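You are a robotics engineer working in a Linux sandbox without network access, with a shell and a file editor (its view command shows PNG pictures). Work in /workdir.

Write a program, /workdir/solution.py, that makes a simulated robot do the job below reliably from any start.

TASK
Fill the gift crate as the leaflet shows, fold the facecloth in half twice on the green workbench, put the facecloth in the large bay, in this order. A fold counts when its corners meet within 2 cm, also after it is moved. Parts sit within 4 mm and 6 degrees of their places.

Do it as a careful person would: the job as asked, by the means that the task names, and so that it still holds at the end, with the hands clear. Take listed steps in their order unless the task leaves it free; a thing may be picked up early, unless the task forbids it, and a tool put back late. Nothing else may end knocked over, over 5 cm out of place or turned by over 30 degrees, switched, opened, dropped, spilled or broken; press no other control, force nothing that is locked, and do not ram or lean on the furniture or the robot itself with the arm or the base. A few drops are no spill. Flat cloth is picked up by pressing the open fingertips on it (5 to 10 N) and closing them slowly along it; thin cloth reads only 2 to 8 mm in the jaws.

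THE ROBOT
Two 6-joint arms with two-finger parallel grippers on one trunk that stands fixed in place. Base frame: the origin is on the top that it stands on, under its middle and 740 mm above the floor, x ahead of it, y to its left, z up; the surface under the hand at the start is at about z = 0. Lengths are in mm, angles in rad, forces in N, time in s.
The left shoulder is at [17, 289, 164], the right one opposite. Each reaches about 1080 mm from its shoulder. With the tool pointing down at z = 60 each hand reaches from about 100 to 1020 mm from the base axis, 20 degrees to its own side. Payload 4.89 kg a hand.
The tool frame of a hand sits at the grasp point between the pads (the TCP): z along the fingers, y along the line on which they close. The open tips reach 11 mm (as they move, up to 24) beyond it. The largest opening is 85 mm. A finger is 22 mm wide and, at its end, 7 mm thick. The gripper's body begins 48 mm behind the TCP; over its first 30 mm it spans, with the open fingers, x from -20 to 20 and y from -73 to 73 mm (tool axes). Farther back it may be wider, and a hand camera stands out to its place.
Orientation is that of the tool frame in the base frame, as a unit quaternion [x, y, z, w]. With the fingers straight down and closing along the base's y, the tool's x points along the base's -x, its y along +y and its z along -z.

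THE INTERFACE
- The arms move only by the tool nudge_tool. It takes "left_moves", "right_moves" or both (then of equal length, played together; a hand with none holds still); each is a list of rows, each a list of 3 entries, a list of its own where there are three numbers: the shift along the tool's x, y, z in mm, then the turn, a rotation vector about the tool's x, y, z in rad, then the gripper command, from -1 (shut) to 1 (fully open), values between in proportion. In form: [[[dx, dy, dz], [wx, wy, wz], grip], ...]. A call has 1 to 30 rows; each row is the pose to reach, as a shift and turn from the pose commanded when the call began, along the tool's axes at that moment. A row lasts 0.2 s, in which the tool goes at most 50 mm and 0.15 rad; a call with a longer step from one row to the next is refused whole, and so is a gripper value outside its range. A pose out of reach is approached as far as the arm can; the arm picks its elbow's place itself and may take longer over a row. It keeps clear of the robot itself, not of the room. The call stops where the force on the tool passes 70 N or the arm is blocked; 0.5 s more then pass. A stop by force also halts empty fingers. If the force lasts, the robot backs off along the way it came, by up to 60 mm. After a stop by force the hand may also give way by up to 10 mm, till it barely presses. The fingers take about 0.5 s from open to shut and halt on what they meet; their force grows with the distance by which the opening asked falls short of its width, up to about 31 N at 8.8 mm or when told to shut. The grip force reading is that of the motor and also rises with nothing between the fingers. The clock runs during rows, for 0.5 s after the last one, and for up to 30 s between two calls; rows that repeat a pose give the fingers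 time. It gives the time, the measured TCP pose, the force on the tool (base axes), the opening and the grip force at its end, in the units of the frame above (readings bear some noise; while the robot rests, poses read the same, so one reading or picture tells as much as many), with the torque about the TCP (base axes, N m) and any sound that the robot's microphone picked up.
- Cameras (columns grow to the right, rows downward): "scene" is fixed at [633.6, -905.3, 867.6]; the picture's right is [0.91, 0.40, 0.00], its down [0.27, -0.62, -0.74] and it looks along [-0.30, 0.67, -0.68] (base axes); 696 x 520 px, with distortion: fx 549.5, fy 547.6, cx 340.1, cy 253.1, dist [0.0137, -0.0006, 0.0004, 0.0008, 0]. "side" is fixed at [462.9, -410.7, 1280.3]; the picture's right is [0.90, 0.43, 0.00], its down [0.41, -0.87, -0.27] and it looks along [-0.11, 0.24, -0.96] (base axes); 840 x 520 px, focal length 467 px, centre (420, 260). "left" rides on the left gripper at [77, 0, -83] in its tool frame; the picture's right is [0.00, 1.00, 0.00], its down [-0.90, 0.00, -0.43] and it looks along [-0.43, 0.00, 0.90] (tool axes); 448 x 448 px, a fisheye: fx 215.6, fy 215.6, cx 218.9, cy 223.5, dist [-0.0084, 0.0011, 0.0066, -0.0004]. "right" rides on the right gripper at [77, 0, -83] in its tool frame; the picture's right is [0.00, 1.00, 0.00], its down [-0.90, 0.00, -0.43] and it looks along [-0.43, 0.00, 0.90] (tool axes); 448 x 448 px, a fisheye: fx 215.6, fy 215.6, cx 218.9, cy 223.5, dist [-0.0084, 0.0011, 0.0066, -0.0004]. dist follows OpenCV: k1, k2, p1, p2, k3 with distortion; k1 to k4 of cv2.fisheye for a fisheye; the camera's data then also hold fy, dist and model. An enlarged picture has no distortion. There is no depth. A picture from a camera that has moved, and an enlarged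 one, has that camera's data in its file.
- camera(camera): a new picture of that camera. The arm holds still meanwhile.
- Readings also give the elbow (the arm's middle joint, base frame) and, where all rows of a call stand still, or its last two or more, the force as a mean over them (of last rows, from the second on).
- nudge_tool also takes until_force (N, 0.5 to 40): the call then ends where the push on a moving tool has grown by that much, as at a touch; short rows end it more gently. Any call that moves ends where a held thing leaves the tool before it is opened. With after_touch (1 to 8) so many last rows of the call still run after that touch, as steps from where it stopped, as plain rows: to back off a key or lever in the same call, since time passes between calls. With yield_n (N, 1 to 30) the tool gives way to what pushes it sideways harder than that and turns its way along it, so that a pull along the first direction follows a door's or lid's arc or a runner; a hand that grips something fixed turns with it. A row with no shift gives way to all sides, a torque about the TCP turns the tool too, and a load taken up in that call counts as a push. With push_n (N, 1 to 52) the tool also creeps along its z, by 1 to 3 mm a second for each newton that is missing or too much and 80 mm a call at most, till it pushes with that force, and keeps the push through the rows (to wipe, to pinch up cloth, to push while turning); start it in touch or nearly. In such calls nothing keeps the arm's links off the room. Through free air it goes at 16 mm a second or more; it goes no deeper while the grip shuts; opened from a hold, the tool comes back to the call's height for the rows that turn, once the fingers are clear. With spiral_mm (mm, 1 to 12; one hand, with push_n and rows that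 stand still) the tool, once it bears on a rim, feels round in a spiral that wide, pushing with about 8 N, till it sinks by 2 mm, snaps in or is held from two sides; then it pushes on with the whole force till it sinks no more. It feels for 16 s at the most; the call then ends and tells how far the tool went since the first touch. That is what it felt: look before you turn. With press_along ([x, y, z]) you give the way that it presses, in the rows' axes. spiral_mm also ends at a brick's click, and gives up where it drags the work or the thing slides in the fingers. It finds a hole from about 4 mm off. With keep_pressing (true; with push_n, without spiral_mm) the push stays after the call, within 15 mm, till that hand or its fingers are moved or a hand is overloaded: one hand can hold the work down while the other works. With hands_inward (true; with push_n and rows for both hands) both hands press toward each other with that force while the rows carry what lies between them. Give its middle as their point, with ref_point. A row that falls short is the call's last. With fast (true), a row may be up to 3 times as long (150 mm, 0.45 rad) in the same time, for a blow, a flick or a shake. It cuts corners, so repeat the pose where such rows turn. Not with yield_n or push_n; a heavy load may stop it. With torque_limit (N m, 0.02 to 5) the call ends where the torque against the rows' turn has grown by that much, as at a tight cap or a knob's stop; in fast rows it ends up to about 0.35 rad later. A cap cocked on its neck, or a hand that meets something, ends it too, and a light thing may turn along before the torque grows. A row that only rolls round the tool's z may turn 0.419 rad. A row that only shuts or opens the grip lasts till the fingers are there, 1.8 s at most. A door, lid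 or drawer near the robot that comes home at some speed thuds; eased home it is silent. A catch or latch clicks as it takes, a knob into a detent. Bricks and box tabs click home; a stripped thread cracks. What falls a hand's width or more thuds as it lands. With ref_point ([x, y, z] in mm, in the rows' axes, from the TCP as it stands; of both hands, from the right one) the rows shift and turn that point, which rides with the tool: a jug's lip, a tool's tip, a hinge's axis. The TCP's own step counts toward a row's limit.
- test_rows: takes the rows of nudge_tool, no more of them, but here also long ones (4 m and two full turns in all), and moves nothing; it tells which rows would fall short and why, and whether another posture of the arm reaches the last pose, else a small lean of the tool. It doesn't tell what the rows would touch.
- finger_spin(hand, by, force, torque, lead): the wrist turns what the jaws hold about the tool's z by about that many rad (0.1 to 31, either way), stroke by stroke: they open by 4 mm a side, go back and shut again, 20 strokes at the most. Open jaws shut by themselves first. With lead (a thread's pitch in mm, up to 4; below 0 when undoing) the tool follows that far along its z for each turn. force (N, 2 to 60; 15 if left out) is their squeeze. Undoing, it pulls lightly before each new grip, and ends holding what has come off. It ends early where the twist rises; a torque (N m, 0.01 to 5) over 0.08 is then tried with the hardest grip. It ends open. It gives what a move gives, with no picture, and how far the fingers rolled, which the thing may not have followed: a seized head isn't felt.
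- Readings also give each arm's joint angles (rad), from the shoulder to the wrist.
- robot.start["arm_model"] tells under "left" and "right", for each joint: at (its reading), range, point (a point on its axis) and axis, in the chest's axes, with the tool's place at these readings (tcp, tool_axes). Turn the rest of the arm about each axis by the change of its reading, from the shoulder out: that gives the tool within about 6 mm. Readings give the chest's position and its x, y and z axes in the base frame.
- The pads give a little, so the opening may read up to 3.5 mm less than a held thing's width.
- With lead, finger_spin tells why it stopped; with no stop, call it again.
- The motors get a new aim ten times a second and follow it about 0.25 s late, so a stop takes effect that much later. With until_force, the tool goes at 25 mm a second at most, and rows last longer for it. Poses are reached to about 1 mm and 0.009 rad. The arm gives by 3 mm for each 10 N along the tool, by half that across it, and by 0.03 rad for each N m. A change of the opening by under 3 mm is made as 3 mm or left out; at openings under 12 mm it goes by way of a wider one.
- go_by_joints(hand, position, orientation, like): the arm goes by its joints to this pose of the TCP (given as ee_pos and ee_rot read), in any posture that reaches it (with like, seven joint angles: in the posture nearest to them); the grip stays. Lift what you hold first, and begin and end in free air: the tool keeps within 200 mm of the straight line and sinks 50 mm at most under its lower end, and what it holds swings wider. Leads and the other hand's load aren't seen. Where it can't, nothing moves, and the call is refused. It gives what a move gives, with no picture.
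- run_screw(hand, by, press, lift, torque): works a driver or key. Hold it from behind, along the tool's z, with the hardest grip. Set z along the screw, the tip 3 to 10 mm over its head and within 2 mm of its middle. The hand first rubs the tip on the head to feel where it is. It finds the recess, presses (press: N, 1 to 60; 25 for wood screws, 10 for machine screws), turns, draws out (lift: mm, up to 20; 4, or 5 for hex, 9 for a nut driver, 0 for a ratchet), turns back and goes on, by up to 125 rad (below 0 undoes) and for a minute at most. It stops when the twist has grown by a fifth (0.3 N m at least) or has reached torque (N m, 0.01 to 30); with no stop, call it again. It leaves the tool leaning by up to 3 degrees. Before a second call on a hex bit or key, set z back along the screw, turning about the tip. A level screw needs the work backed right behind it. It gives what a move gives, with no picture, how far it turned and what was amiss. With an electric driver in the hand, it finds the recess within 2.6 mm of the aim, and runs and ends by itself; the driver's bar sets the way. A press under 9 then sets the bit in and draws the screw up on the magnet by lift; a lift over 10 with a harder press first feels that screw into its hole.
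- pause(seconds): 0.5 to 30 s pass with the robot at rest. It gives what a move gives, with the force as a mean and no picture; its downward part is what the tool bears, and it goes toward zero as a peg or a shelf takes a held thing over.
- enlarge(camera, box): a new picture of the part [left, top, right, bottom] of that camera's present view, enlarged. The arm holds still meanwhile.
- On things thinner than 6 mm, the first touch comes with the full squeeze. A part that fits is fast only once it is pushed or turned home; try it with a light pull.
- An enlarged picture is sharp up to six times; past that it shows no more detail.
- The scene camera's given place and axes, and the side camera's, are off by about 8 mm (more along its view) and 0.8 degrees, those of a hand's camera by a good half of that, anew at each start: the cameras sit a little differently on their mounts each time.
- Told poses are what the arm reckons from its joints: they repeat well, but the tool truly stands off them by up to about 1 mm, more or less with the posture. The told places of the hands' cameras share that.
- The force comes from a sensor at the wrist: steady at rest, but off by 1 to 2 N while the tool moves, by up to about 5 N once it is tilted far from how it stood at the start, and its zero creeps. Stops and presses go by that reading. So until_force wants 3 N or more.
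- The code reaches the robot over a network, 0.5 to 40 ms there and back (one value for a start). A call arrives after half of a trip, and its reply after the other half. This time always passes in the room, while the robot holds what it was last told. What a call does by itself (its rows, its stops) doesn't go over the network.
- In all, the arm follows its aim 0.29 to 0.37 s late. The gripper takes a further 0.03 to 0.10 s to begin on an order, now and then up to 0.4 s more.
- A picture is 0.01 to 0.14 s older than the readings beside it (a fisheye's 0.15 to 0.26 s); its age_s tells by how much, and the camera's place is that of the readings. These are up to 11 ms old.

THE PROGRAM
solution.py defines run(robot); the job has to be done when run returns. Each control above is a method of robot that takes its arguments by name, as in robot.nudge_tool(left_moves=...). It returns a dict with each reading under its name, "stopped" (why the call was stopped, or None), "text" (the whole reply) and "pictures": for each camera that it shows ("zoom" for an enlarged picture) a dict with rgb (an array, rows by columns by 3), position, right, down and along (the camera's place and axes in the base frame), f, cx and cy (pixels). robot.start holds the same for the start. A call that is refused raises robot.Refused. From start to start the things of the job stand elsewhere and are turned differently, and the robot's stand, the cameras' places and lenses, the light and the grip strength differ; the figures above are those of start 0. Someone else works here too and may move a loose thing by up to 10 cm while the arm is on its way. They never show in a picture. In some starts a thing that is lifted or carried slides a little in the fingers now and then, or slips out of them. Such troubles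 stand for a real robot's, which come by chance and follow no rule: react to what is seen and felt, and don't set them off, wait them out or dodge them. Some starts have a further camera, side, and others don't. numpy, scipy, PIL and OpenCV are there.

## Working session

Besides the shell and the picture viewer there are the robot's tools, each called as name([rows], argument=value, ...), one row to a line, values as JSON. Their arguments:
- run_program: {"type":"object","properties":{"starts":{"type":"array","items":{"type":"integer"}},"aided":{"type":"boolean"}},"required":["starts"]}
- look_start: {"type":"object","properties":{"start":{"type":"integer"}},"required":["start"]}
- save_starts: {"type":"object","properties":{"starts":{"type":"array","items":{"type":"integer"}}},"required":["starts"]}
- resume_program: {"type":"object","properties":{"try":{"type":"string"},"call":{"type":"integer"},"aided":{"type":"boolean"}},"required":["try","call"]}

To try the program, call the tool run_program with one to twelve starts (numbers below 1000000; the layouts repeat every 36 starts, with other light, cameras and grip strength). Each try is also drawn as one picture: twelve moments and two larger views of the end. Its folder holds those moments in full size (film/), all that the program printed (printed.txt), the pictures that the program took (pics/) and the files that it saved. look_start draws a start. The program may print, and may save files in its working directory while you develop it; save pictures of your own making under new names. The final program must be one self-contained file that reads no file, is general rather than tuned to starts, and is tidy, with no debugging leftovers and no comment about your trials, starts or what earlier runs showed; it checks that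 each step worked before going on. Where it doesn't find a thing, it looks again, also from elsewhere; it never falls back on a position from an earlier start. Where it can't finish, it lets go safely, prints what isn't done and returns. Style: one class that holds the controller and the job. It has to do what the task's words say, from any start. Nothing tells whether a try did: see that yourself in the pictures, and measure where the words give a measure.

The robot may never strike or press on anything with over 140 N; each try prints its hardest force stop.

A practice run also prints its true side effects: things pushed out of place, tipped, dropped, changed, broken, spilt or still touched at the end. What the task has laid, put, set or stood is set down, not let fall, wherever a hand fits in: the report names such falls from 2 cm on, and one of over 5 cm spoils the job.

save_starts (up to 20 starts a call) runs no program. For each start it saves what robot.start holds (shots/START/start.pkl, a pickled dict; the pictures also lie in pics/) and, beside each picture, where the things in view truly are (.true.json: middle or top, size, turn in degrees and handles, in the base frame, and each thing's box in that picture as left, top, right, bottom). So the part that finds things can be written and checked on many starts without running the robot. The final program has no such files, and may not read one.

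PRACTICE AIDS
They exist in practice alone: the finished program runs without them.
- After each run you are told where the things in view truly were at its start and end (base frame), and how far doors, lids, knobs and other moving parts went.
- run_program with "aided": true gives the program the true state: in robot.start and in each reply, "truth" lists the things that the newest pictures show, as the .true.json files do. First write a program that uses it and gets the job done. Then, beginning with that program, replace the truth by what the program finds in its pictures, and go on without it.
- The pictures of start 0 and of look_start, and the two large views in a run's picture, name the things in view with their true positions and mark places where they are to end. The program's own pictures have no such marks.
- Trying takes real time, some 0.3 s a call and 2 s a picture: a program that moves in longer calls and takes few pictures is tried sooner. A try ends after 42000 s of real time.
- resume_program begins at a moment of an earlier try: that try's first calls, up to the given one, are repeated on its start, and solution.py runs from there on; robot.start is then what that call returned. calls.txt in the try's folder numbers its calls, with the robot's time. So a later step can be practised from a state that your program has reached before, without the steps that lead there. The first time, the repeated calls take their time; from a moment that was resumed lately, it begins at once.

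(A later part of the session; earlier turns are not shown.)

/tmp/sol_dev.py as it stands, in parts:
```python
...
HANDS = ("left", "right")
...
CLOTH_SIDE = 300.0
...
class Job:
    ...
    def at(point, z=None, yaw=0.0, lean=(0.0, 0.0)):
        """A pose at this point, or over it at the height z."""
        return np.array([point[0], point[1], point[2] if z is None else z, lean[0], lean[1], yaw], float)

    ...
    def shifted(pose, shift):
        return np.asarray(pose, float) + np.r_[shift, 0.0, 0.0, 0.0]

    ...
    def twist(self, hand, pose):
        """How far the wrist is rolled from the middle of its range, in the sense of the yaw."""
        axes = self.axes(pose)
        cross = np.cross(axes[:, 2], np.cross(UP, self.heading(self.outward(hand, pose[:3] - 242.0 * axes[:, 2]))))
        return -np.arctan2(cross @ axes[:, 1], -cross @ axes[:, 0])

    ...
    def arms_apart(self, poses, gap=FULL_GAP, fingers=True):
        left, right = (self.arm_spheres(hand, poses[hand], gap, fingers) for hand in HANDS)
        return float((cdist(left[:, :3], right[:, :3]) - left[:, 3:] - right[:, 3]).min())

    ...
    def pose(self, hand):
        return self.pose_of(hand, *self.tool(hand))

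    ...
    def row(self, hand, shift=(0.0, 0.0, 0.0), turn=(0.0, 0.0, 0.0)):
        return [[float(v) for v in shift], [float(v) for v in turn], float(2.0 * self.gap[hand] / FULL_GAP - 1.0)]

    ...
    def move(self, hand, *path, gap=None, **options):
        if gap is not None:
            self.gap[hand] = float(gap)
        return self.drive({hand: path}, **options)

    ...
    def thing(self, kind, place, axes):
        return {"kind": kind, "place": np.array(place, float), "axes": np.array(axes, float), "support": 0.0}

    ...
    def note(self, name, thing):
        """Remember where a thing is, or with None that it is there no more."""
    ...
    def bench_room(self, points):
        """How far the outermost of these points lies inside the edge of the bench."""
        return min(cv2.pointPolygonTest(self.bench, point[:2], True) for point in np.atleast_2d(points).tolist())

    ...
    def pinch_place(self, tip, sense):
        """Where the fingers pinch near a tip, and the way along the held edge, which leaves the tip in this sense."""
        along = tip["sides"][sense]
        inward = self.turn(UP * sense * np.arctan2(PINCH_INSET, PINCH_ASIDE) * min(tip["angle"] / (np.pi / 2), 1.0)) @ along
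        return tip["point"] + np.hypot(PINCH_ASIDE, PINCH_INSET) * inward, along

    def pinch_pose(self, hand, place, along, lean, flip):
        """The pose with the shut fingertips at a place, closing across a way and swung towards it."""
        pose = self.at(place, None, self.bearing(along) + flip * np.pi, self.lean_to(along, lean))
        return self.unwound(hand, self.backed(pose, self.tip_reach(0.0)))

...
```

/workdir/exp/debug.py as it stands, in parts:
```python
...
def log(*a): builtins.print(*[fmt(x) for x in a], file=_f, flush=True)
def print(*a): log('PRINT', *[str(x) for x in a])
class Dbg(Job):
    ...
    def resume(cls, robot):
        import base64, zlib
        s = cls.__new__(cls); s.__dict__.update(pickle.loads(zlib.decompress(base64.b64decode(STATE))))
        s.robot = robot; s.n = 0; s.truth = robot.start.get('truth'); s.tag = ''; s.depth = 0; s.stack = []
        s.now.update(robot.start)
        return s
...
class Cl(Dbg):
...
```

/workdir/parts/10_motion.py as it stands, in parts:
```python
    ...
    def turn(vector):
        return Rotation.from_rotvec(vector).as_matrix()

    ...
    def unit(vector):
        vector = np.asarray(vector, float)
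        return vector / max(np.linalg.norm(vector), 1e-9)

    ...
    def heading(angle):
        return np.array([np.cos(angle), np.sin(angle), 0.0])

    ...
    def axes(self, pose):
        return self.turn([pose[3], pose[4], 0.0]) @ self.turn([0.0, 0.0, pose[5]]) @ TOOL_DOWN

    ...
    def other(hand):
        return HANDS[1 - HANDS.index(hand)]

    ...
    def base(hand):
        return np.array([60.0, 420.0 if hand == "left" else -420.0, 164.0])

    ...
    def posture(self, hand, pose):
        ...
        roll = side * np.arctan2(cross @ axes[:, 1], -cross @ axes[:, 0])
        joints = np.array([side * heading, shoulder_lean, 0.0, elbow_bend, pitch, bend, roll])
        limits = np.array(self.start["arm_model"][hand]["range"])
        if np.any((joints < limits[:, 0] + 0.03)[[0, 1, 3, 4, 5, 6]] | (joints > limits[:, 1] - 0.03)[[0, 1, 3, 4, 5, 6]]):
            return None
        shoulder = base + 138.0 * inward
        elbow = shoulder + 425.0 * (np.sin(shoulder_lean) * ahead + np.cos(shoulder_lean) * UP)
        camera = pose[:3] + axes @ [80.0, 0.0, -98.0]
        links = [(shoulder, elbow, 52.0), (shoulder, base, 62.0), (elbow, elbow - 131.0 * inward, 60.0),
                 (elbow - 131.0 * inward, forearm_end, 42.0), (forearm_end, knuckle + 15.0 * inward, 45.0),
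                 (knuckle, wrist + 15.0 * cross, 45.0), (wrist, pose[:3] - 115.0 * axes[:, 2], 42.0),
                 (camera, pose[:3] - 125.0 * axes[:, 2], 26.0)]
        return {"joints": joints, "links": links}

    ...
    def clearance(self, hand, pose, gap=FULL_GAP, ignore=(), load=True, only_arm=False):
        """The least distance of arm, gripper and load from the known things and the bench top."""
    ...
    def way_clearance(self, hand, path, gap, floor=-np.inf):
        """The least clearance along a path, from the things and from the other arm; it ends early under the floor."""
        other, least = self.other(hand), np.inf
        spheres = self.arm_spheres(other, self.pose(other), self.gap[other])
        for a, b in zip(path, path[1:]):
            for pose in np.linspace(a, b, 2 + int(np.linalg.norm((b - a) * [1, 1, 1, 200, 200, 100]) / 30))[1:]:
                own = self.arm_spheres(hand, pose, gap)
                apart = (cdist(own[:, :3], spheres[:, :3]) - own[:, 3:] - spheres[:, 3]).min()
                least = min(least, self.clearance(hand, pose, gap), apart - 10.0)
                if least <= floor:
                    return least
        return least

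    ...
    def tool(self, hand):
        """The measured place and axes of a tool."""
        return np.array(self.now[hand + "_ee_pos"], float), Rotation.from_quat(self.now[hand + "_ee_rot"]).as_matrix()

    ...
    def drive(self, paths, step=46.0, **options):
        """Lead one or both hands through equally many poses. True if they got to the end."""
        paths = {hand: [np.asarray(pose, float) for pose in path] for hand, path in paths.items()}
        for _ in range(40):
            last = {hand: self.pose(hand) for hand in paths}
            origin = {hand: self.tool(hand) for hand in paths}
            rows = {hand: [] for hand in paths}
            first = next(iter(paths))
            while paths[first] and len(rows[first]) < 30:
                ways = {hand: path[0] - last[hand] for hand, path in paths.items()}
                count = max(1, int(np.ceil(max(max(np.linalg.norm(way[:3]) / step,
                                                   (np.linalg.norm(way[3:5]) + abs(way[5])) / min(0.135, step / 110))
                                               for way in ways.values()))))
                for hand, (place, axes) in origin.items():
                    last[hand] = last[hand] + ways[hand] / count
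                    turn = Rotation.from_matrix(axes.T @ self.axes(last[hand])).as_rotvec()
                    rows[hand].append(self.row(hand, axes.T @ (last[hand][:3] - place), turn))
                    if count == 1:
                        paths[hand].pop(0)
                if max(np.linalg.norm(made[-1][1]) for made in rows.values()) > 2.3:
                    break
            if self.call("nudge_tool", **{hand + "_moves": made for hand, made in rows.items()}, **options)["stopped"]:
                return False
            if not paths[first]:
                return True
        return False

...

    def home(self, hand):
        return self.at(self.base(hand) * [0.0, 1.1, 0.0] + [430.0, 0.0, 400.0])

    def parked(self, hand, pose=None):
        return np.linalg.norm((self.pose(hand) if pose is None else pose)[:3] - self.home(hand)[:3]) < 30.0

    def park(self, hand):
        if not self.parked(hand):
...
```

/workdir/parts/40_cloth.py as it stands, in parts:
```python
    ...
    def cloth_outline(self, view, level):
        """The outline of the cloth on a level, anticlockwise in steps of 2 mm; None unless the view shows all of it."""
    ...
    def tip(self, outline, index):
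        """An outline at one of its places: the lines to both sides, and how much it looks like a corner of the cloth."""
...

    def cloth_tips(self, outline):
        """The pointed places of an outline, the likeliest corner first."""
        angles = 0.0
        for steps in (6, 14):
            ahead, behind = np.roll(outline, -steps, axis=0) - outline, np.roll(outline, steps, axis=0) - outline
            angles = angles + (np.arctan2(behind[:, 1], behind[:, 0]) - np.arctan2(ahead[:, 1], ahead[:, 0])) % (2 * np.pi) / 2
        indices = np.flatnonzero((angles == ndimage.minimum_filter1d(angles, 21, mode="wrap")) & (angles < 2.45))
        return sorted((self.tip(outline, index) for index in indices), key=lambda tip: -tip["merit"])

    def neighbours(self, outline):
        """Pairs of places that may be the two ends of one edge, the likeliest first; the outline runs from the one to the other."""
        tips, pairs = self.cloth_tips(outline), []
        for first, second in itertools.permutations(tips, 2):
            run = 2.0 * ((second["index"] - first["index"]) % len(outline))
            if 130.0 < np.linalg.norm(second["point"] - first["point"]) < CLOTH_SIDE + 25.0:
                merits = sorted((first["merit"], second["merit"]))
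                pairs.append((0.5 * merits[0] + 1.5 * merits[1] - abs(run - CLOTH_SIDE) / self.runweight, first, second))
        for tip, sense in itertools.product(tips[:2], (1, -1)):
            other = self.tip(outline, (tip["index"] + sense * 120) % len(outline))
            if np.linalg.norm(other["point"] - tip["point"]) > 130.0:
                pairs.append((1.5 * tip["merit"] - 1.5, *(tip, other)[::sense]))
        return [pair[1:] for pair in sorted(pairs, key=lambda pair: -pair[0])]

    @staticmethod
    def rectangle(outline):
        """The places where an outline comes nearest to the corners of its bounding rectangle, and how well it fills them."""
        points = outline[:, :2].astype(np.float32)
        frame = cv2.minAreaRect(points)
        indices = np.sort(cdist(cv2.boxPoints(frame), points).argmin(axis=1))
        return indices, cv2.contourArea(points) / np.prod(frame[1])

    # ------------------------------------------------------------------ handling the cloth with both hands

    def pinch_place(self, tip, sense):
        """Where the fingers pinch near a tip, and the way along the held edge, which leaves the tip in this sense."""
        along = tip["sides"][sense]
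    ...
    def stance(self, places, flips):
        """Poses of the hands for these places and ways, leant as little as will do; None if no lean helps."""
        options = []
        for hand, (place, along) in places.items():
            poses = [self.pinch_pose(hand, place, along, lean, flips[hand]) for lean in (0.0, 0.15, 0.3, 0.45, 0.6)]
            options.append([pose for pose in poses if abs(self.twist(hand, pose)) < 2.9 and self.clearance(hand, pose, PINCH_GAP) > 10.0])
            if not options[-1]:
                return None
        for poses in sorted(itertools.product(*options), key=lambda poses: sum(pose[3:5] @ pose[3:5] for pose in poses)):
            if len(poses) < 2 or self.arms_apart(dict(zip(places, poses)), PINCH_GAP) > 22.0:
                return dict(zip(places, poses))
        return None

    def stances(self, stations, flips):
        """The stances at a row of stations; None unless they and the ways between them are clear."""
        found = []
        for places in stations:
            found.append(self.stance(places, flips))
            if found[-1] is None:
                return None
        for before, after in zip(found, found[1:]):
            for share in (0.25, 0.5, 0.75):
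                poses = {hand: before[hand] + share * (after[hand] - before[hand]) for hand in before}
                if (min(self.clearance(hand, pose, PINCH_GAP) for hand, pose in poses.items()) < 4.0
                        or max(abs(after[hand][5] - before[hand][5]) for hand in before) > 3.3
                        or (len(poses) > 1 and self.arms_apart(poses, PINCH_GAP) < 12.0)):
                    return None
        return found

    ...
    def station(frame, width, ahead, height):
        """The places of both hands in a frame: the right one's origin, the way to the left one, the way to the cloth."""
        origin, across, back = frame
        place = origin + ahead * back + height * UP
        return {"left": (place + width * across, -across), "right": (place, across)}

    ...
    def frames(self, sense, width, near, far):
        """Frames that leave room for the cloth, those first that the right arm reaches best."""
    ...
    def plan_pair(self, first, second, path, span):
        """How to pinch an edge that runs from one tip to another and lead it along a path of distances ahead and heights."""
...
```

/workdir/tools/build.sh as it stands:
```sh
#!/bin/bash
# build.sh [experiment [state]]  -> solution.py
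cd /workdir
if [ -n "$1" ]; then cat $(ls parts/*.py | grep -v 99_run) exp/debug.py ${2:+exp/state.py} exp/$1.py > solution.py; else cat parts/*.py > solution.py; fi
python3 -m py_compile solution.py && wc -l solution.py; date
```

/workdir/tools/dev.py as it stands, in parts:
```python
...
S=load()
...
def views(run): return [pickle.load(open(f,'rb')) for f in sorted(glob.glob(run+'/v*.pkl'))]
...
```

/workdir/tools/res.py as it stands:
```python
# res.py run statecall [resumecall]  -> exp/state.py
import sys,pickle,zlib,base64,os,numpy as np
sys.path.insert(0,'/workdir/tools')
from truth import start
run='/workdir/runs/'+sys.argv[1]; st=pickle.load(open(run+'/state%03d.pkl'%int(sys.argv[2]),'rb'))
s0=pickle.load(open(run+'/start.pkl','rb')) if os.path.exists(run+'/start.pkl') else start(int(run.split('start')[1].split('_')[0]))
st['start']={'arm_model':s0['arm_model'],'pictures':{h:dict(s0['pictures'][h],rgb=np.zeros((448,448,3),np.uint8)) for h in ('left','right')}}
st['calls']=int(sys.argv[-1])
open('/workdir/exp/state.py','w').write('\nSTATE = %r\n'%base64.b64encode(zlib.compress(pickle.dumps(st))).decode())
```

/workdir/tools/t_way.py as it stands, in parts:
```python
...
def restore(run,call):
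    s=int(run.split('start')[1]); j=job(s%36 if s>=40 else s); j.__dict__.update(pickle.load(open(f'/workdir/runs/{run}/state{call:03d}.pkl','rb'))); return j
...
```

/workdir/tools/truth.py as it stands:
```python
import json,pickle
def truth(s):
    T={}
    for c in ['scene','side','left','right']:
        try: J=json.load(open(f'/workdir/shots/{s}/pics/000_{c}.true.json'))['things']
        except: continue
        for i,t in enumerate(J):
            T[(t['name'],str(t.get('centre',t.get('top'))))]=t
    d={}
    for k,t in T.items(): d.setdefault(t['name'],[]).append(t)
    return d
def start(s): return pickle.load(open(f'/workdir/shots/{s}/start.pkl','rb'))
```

```bash
cd /workdir && cat > exp/c3.py <<'E'

def run(robot):
    s = Cl.resume(robot)
    def P(h, tag): log(tag, h, s.pose(h), s.now[h + '_joint angles'], round(s.arms_apart({k: s.pose(k) for k in HANDS})), '|', ' '.join(l for l in s.now['text'].split('\n') if not any(w in l for w in ('_ee_', '_force', 'torque', '_gap', 'joint angles', 'elbow', 'chest', 'time_s'))))
    try:
        r = robot.test_rows(left_moves=[s.row('left', [0, 0, -100])], right_moves=[s.row('right', [0, 0, -100])]); log(str({k: v for k, v in r.items() if k != 'pictures'})[:900])
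        for h, d in (('right', [0, 0, 60]), ('left', [0, 0, 60]), ('right', [40, 0, 0]), ('right', [0, 0, 60]), ('left', [60, 0, 0]), ('right', [0, 0, 150]), ('left', [100, 0, 200])):
            s.move(h, s.shifted(s.pose(h), d)); P(h, str(d))
        s.move('right', s.at([450, -150, 400], None, 0.5)); P('right', 'mid')
        r = robot.test_rows(right_moves=[s.row('right', [0, 0, -10])]); log(str({k: v for k, v in r.items() if k != 'pictures'})[:900])
        s.move('right', s.at([430, -462, 400])); P('right', 'home')
        s.move('right', s.at([430, -462, 400])); P('right', 'home')
    except Exception: log(traceback.format_exc())
    log('END', s.calls, s.now['time_s'])
E
python3 tools/res.py 015_start9 33 47; tools/build.sh c3 state
```

```text
1779 solution.py
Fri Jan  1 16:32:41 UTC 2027
```

resume_program(try="015_start9", call=47, aided=true)

```text
start 9: the program ran to its end; ended at 109 s after 12 calls; force stops 0; side effects: none; picture: runs/016_start9/film.png
truly, at the start (base frame, mm): pine gift crate middle [501.0, 2.0, 20.0], turned 93.0 degrees; long divider middle [485.0, -146.0, 13.0], turned 3.0 degrees; short divider middle [601.0, -235.0, 26.0], turned 91.0 degrees; short divider middle [535.0, -235.0, 26.0], turned 91.0 degrees; short divider middle [469.0, -236.0, 26.0], turned 91.0 degrees; short divider middle [403.0, -236.0, 26.0], turned 91.0 degrees; pink serum bottle middle [399.0, -454.0, 42.0], turned -111.0 degrees; teal toner flask middle [269.0, -316.0, 48.0], turned -173.0 degrees; orange sun lotion bottle middle [520.0, -465.0, 43.0], turned 135.0 degrees; purple night cream jar middle [630.0, -435.0, 28.0], turned 115.0 degrees; blue cleanser bottle middle [553.0, -305.0, 47.0], turned -179.0 degrees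; facecloth middle [430.0, 373.0, 23.0], its own corners [[376.0, 327.0, 3.0], [478.0, 349.0, 3.0], [503.0, 503.0, 3.0], [316.0, 351.0, 3.0]], 32% lying open; green workbench top [300.0, 80.0, 0.0], turned 90.0 degrees; large bay top [528.0, 4.0, 5.0], turned 93.0 degrees; board of gift parts middle [502.0, -275.0, 8.0], turned 91.0 degrees; gift set leaflet middle [198.0, -50.0, 133.0], turned 93.0 degrees
truly, at the end (base frame, mm): pine gift crate middle [501.0, 2.0, 20.0], turned 93.0 degrees; long divider middle [485.0, -146.0, 13.0], turned 3.0 degrees; short divider middle [601.0, -235.0, 26.0], turned 91.0 degrees; short divider middle [535.0, -235.0, 26.0], turned 91.0 degrees; short divider middle [469.0, -236.0, 26.0], turned 91.0 degrees; short divider middle [403.0, -236.0, 26.0], turned 91.0 degrees; pink serum bottle middle [399.0, -454.0, 42.0], turned -111.0 degrees; teal toner flask middle [269.0, -316.0, 48.0], turned -173.0 degrees; orange sun lotion bottle middle [520.0, -465.0, 43.0], turned 135.0 degrees; purple night cream jar middle [630.0, -435.0, 28.0], turned 115.0 degrees; blue cleanser bottle middle [553.0, -305.0, 47.0], turned -179.0 degrees; facecloth middle [396.0, 375.0, 5.0], its own corners [[537.0, 223.0, 3.0], [535.0, 522.0, 3.0], [293.0, 525.0, 3.0], [263.0, 236.0, 3.0]], 89% lying open; green workbench top [300.0, 80.0, 0.0], turned 90.0 degrees; large bay top [528.0, 4.0, 5.0], turned 93.0 degrees; board of gift parts middle [502.0, -275.0, 8.0], turned 91.0 degrees
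```

```bash
cd /workdir && cut -c1-1000 runs/016*/log.txt
```

```text
{'stopped': None, 'text': 'left hand would fall short: row 1 (row 1: the arm would meet the other arm; short by 91.0 mm and 0.0 rad; no clear posture reaches the last pose from here; it does with the tool turned by [0.0, -0.262, 0.035] rad about the base axes)\nright hand would fall short: row 1 (row 1: the arm would meet the other arm; short by 91.0 mm and 0.0 rad; no clear posture reaches the last pose from here; it does with the tool turned by [-0.192, 0.192, 0.0] rad about the base axes)', 'left hand would fall short': 'row 1 (row 1: the arm would meet the other arm; short by 91.0 mm and 0.0 rad; no clear posture reaches the last pose from here; it does with the tool turned by [0.0, -0.262, 0.035] rad about the base axes)', 'right hand would fall short': 'row 1 (row 1: the arm would meet the other arm; short by 91.0 mm and 0.0 rad; no clear posture reaches the last pose from here; it
[0, 0, 60] right [290.0, 258.7, 85.9, 0.0, 0.0, 1.57] [1.05, 0.64, 0.0, 1.4, 2.04, 1.57, -0.52] 24 | right hand out of reach, approached as far as the arm can: row 1 (row 1: the arm would meet the other arm; short by 30.0 mm and 0.0 rad) right joints allow a turn about the tool's z of: [0.0, -1.92]
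 STOP 49  the arm was blocked (arm near the other arm); the [290.4, 502.3, 95.3, -0.15, 0.0, 1.57] [0.1, 0.1, -0.6]
[0, 0, 60] left [290.4, 502.3, 95.3, -0.15, 0.0, 1.57] [-1.02, -0.57, 0.0, 2.6, 1.91, 1.5, 0.55] 24 | left hand out of reach, approached as far as the arm can: row 1 (row 1: the arm would meet the other arm; short by 5.0 mm and 0.0 rad) left joints allow a turn about the tool's z of: [3.491, -2.443] stops so far: 1 stopped in row 1 (left hand): the arm was blocked (arm near the other arm); the commanded pose is now the measured one
[40, 0, 0] right [330.0, 258.5, 85.7, 0.0, 0.0, 1.57] [1.0, 0.67, 0.0, 1.35, 2.02, 1.57, -0.56] 50 | right joints allow a turn about the tool's z of: [1.571, -2.443] stops so far: 1
[0, 0, 60] right [329.9, 258.0, 146.1, 0.0, 0.0, 1.57] [1.01, 0.61, 0.0, 1.28, 1.89, 1.57, -0.56] 54 | right joints allow a turn about the tool's z of: [3.491, -2.443] stops so far: 1
[60, 0, 0] left [350.8, 502.4, 94.7, -0.14, 0.0, 1.57] [-0.82, -0.33, 0.0, 2.5, 2.06, 1.48, 0.74] 55 | left joints allow a turn about the tool's z of: [3.665, -2.269] stops so far: 1
[0, 0, 150] right [329.5, 258.5, 295.8, 0.0, 0.0, 1.57] [1.01, 0.56, 0.0, 0.98, 1.54, 1.57, -0.56] 83 | right joints allow a turn about the tool's z of: [3.491, -2.443] stops so far: 1
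[100, 0, 200] left [450.2, 502.1, 295.6, -0.15, 0.0, 1.57] [-0.63, -0.25, 0.0, 1.9, 1.57, 1.46, 0.94] 99 | left joints allow a turn about the tool's z of: [3.84, -2.094] stops so far: 1
mid right [449.5, -149.6, 401.6, 0.0, -0.0, 0.5] [0.32, -0.08, 0.0, 1.51, 1.43, 1.57, -0.18] 407 | right joints allow a turn about the tool's z of: [3.142, -2.793] stops so far: 1
{'stopped': None, 'text': 'every row is in reach', 'every row is in reach': '', 'truth': [{'name': 'pine gift crate', 'centre': [501.0, 2.0, 20.0], 'size': [258.0, 252.0, 40.0], 'yaw': 93.0, 'tilt': 0, 'foot_top_z': [0.0, 40.0]}, {'name': 'long divider', 'centre': [485.0, -146.0, 13.0], 'size': [245.0, 11.0, 36.0], 'yaw': 3.0, 'tilt': 72, 'foot_top_z': [-1.0, 28.0]}, {'name': 'short divider', 'centre': [601.0, -235.0, 26.0], 'size': [45.0, 4.0, 36.0], 'yaw': 91.0, 'tilt': 0, 'foot_top_z': [8.0, 44.0]}, {'name': 'short divider', 'centre': [535.0, -235.0, 26.0], 'size': [45.0, 4.0, 36.0], 'yaw': 91.0, 'tilt': 0, 'foot_top_z': [8.0, 44.0]}, {'name': 'short divider', 'centre': [469.0, -236.0, 26.0], 'size': [45.0, 4.0, 36.0], 'yaw': 91.0, 'tilt': 0, 'foot_top_z': [8.0, 44.0]}, {'name': 'short divider', 'centre': [403.0, -236.0, 26.0], 'size': [45.0, 4.0, 36.0], 'yaw': 91.0, 'tilt': 0, 'foot_
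home right [429.2, -461.9, 400.0, 0.0, -0.0, -0.0] [-0.48, -0.33, 0.0, 1.7, 1.37, 1.57, -0.48] 363 | right joints allow a turn about the tool's z of: [3.491, -2.443] stops so far: 1
home right [429.9, -462.5, 400.0, -0.0, 0.0, -0.0] [-0.48, -0.33, 0.0, 1.7, 1.38, 1.57, -0.48] 364 | right joints allow a turn about the tool's z of: [3.491, -2.443] stops so far: 1
END 57 109.0
```

```bash
cd /workdir
python3 - <<'E'
p='parts/10_motion.py'; s=open(p).read()
a=s.index("        links = [(shoulder, elbow"); b=s.index("        return {\"joints\"")
s=s[:a]+'''        links = [(shoulder, elbow, 52.0), (shoulder + 20.0 * inward, base, 62.0), (elbow + 9.0 * inward, elbow - 111.0 * inward, 57.0),
                 (elbow - 131.0 * inward, forearm_end, 41.0), (forearm_end - 20.0 * inward, knuckle + 5.0 * inward, 43.0),
                 (knuckle - 10.0 * cross, wrist + 10.0 * cross, 43.0), (wrist - 20.0 * axes[:, 2], pose[:3] - 115.0 * axes[:, 2], 42.0),
                 (camera, pose[:3] - 125.0 * axes[:, 2], 26.0)]
'''+s[b:]
s=s.replace("apart - 10.0)","apart - 18.0)")
s=s.replace('''            if not paths[first]:
                return True
''','''            if any(np.linalg.norm(self.tool(hand)[0] - last[hand][:3]) > 12.0 for hand in paths):
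                self.now["stopped"] = "it cannot get there"
                return False
            if not paths[first]:
                return True
''')
a=s.index("    def home(self"); b=s.index("    def parked(")
s=s[:a]+'''    def home(self, hand):
        """A pose out of the way: as far to the arm's own side as the things there allow."""
        side = 1.0 if hand == "left" else -1.0
        poses = [self.at(self.base(hand) + 430.0 * self.heading(-side * angle), 420.0) for angle in (-0.1, 0.1, 0.3, 0.5, 0.7)]
        return max(poses, key=lambda pose: min(self.clearance(hand, pose, only_arm=True), 35.0))

'''+s[b:]
open(p,'w').write(s)
p='parts/40_cloth.py'; s=open(p).read()
s=s.replace("PINCH_GAP) > 22.0","PINCH_GAP) > 40.0").replace("PINCH_GAP) < 12.0","PINCH_GAP) < 30.0")
a=s.index("    def neighbours"); b=s.index("    @staticmethod\n    def rectangle")
s=s[:a]+'''    def neighbours(self, outline):
        """Pairs of places that may be the two ends of one edge, the likeliest first; the outline runs from the one to the other.

        A hem that lies free is as long as the cloth is wide, and has no notch where other folds come over it.
        """
        tips, pairs, notches = self.cloth_tips(outline), [], np.maximum(self.inner_angles(outline) - np.pi - 0.2, 0.0)
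        ends = list(itertools.permutations(tips, 2))
        ends += [(tip, self.tip(outline, (tip["index"] + sense * 125) % len(outline)))[::sense] for tip in tips[:2] for sense in (1, -1)]
        for first, second in ends:
            steps = np.arange(1 + (second["index"] - first["index"]) % len(outline))
            if 130.0 < np.linalg.norm(second["point"] - first["point"]) < CLOTH_SIDE + 25.0:
                worse, better = sorted((first["merit"], second["merit"]))
                pairs.append((0.7 * worse + 1.5 * better - abs(2.0 * len(steps) - CLOTH_SIDE) / 70.0
                              - 2.0 * notches[(first["index"] + steps) % len(outline)].max(), first, second))
        return [pair[1:] for pair in sorted(pairs, key=lambda pair: -pair[0])]

'''+s[b:]
a=s.index("    def cloth_tips"); b=s.index("        indices = np.flatnonzero((angles")
s=s[:a]+'''    @staticmethod
    def inner_angles(outline):
        angles = 0.0
        for steps in (6, 14):
            ahead, behind = np.roll(outline, -steps, axis=0) - outline, np.roll(outline, steps, axis=0) - outline
            angles = angles + (np.arctan2(behind[:, 1], behind[:, 0]) - np.arctan2(ahead[:, 1], ahead[:, 0])) % (2 * np.pi) / 2
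        return angles

    def cloth_tips(self, outline):
        """The pointed places of an outline, the likeliest corner first."""
        angles = self.inner_angles(outline)
'''+s[b:]
open(p,'w').write(s)
E
cd tools; cat > t_x.py <<'E'
from t_way import *
import time
j=restore('015_start9',33); j.note('leaflet',j.thing('leaflet',[198,-50,0],j.turn([0,0,np.radians(3)])))
print('old home',j.clearance('right',j.at([430,-462,400])),j.home('right'))
j.now.update(views('../runs/015_start9')[14]['now']); print('frozen',j.arms_apart({h:j.pose(h) for h in S.HANDS},58))
j=restore('015_start1',68); v=views('../runs/015_start1')[-1]; o=j.cloth_outline(v,4.)
idx, fill = j.rectangle(o); P = o[idx]
T = [{'angle':1.57,'point': P[i], 'sides': {1: j.unit(P[(i + 1) % 4] - P[i]), -1: j.unit(P[i - 1] - P[i])}} for i in range(4)]
print(P, j.bench_room([[740,300,0]]), j.bench_room([[500,670,0]]))
length=300; hanging=242; I=33
path = [(-I - 25.0, hanging + 35.0), (-I - 20.0, hanging - 5.0), (length / 2 - I, hanging - length / 2),(80.0, 75.0), (35.0, 45.0), (0.0, 14.0)]
for i in range(4):
    t0=time.time(); p=j.plan_pair(T[i],T[(i+1)%4],path,(-53,150,0)); print(i,time.time()-t0,p and (p['frame'],p['flips']))
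for sense in (1,-1):
  F=j.frames(sense,250,-53,150); print(len(F))
  for f in F[:40:6]:
    print(np.array(f).round(1).tolist(),[j.stance(j.station(f,250,*q),{'left':0,'right':0}) is not None for q in path])
E
python3 t_x.py
```

```text
old home 15.491173298412932 [ 487.85 -377.07  420.      0.      0.      0.  ]
frozen 9.3393454571181
[[308.9  515.19   0.  ]
 [318.32 222.27   0.  ]
 [598.38 225.44   0.  ]
 [602.56 514.24   0.  ]] 12.30544050798579 21.376473436022813
0 0.07301473617553711 None
1 0.0401616096496582 None
2 0.07420659065246582 None
3 0.03473258018493652 None
291
[[440.0, 215.1, 0.0], [0.0, 1.0, 0.0], [-1.0, -0.0, -0.0]] [True, True, True, True, True, True]
[[440.0, 230.1, 0.0], [0.0, 1.0, 0.0], [-1.0, -0.0, -0.0]] [True, True, True, True, True, True]
[[440.0, 245.1, 0.0], [0.0, 1.0, 0.0], [-1.0, -0.0, -0.0]] [True, True, True, True, True, True]
[[500.0, 215.1, 0.0], [0.0, 1.0, 0.0], [-1.0, -0.0, -0.0]] [True, True, True, True, True, True]
[[470.0, 245.1, 0.0], [0.0, 1.0, 0.0], [-1.0, -0.0, -0.0]] [True, True, True, True, True, True]
[[500.0, 200.1, 0.0], [0.0, 1.0, 0.0], [-1.0, -0.0, -0.0]] [True, True, True, True, True, True]
[[440.0, 275.1, 0.0], [0.0, 1.0, 0.0], [-1.0, -0.0, -0.0]] [True, True, True, True, True, True]
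285
[[290.0, 215.1, 0.0], [0.0, 1.0, 0.0], [1.0, 0.0, 0.0]] [False, False, True, True, False, False]
[[320.0, 230.1, 0.0], [0.0, 1.0, 0.0], [1.0, 0.0, 0.0]] [False, True, True, True, True, False]
[[350.0, 200.1, 0.0], [0.0, 1.0, 0.0], [1.0, 0.0, 0.0]] [True, True, True, True, True, True]
[[230.0, 260.1, 0.0], [0.3, 1.0, 0.0], [1.0, -0.3, 0.0]] [False, False, True, False, False, False]
[[260.0, 290.1, 0.0], [0.3, 1.0, 0.0], [1.0, -0.3, 0.0]] [False, False, True, True, False, False]
[[380.0, 200.1, 0.0], [0.0, 1.0, 0.0], [1.0, 0.0, 0.0]] [True, True, True, True, True, True]
[[290.0, 290.1, 0.0], [0.3, 1.0, 0.0], [1.0, -0.3, 0.0]] [False, False, True, True, True, False]
```

```bash
cd /workdir/tools; sed -n 28,37p ../runs/015_start9/calls.txt | tr '\n' ';'; cat > t_x.py <<'E'
from t_way import *
for v in views('../runs/015_start9')[11:14]: print(v['call'],v['now']['right_ee_pos'],v['now']['right_joint angles'])
for r in ('015_start1','015_start4','015_start17'): print([v['now']['right_ee_pos'] for v in views('../runs/'+r) if v['tag']==''][:2])
j=restore('015_start1',68); v=views('../runs/015_start1')[-1]; o=j.cloth_outline(v,4.)
idx, fill = j.rectangle(o); P = o[idx]
T = [{'angle':1.57,'point': P[i], 'sides': {1: j.unit(P[(i + 1) % 4] - P[i]), -1: j.unit(P[i - 1] - P[i])}} for i in range(4)]
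for i in (0,2):
  a,b=j.pinch_place(T[i],1),j.pinch_place(T[(i+1)%4],-1); print(a,b)
  pl={'left':a,'right':b} if i==0 else {'right':a,'left':b}
  for h in S.HANDS:
    for lean in (0,.3):
        p=j.pinch_pose(h,*pl[h],lean,0); print(h,p,round(j.twist(h,p),2),j.clearance(h,p,50))
  print(j.stance(pl,{'left':0,'right':0}), j.arms_apart({h:j.pinch_pose(h,*pl[h],0,0) for h in S.HANDS},50))
E
python3 t_x.py
```

```text
28 44.2 s enlarge;29 46.8 s nudge_tool;30 48.4 s nudge_tool;31 48.4 s camera;32 49.7 s nudge_tool;33 49.7 s enlarge;34 54.2 s nudge_tool;35 57.5 s nudge_tool;36 63.6 s nudge_tool;37 66.8 s nudge_tool;28 [555.0, -100.3, 295.8] [0.342, 0.199, 0.0, 1.482, 1.679, 1.564, 1.299]
31 [428.2, -460.7, 400.6] [-0.482, -0.335, 0.0, 1.709, 1.375, 1.569, -0.478]
33 [428.3, -460.3, 400.5] [-0.482, -0.335, 0.0, 1.709, 1.375, 1.569, -0.478]
[[430.6, -462.0, 401.5], [430.7, -461.7, 401.5]]
[[431.6, -462.4, 401.7], [431.5, -462.4, 401.7]]
[[429.8, -461.8, 400.3], [429.7, -462.0, 400.2]]
(array([342.64, 492.25,   0.  ]), array([ 0.03, -1.  ,  0.  ])) (array([350.52, 247.34,   0.  ]), array([-0.03,  1.  ,  0.  ]))
left [342.64 492.25  24.     0.     0.    -1.54] -2.27 51.23529411764706
left [342.42 499.34  22.93  -0.3   -0.01  -1.54] -2.49 43.33206207510529
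right [350.52 247.34  24.     0.     0.     1.6 ] 0.63 3.3337513848937306
right [350.75 240.25  22.93   0.3    0.01   1.6 ] 0.68 -1.3908993317297842
None 85.48526014866769
(array([565.74, 249.93,   0.  ]), array([0.01, 1.  , 0.  ])) (array([569.23, 490.7 ,   0.  ]), array([-0.01, -1.  ,  0.  ]))
left [569.23 490.7   24.     0.     0.    -1.59] -1.99 51.23529411764706
left [569.33 497.79  22.93  -0.3    0.    -1.59] -2.15 43.332062075105284
right [565.74 249.93  24.     0.     0.     1.56] 0.79 -0.3104200298310147
right [565.64 242.84  22.93   0.3   -0.     1.56] 0.84 6.743183956955669
None 126.0486319297016
```

```bash
cd /workdir && wc -l parts/* exp/* tools/* && ls
```

```text
    72 parts/00_head.py
   321 parts/10_motion.py
   117 parts/20_camera.py
   175 parts/25_fit.py
   160 parts/27_find.py
   149 parts/30_scene.py
   431 parts/35_parts.py
   242 parts/40_cloth.py
    23 parts/90_job.py
    73 exp/c1.py
    22 exp/c2.py
    14 exp/c3.py
    52 exp/d1.py
    86 exp/debug.py
     9 exp/e1.py
    15 exp/e2.py
     7 exp/e3.py
    16 exp/e4.py
    94 exp/lib0.py
     2 exp/state.py
    23 tools/arm.py
     5 tools/build.sh
    13 tools/colours.py
    19 tools/cv.py
    37 tools/dev.py
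    14 tools/mont.py
     9 tools/res.py
    31 tools/scatter.py
    21 tools/sn.py
    15 tools/t_al.py
    42 tools/t_dims.py
    17 tools/t_div.py
    23 tools/t_find.py
     9 tools/t_l12.py
     7 tools/t_leaf.py
    10 tools/t_lying.py
    29 tools/t_plan.py
    30 tools/t_prof.py
    20 tools/t_way.py
    13 tools/t_x.py
    12 tools/truth.py
    11 tools/vv.py
  2490 total
__pycache__
exp
parts
pics
runs
shots
solution.py
start0
tools
view
```

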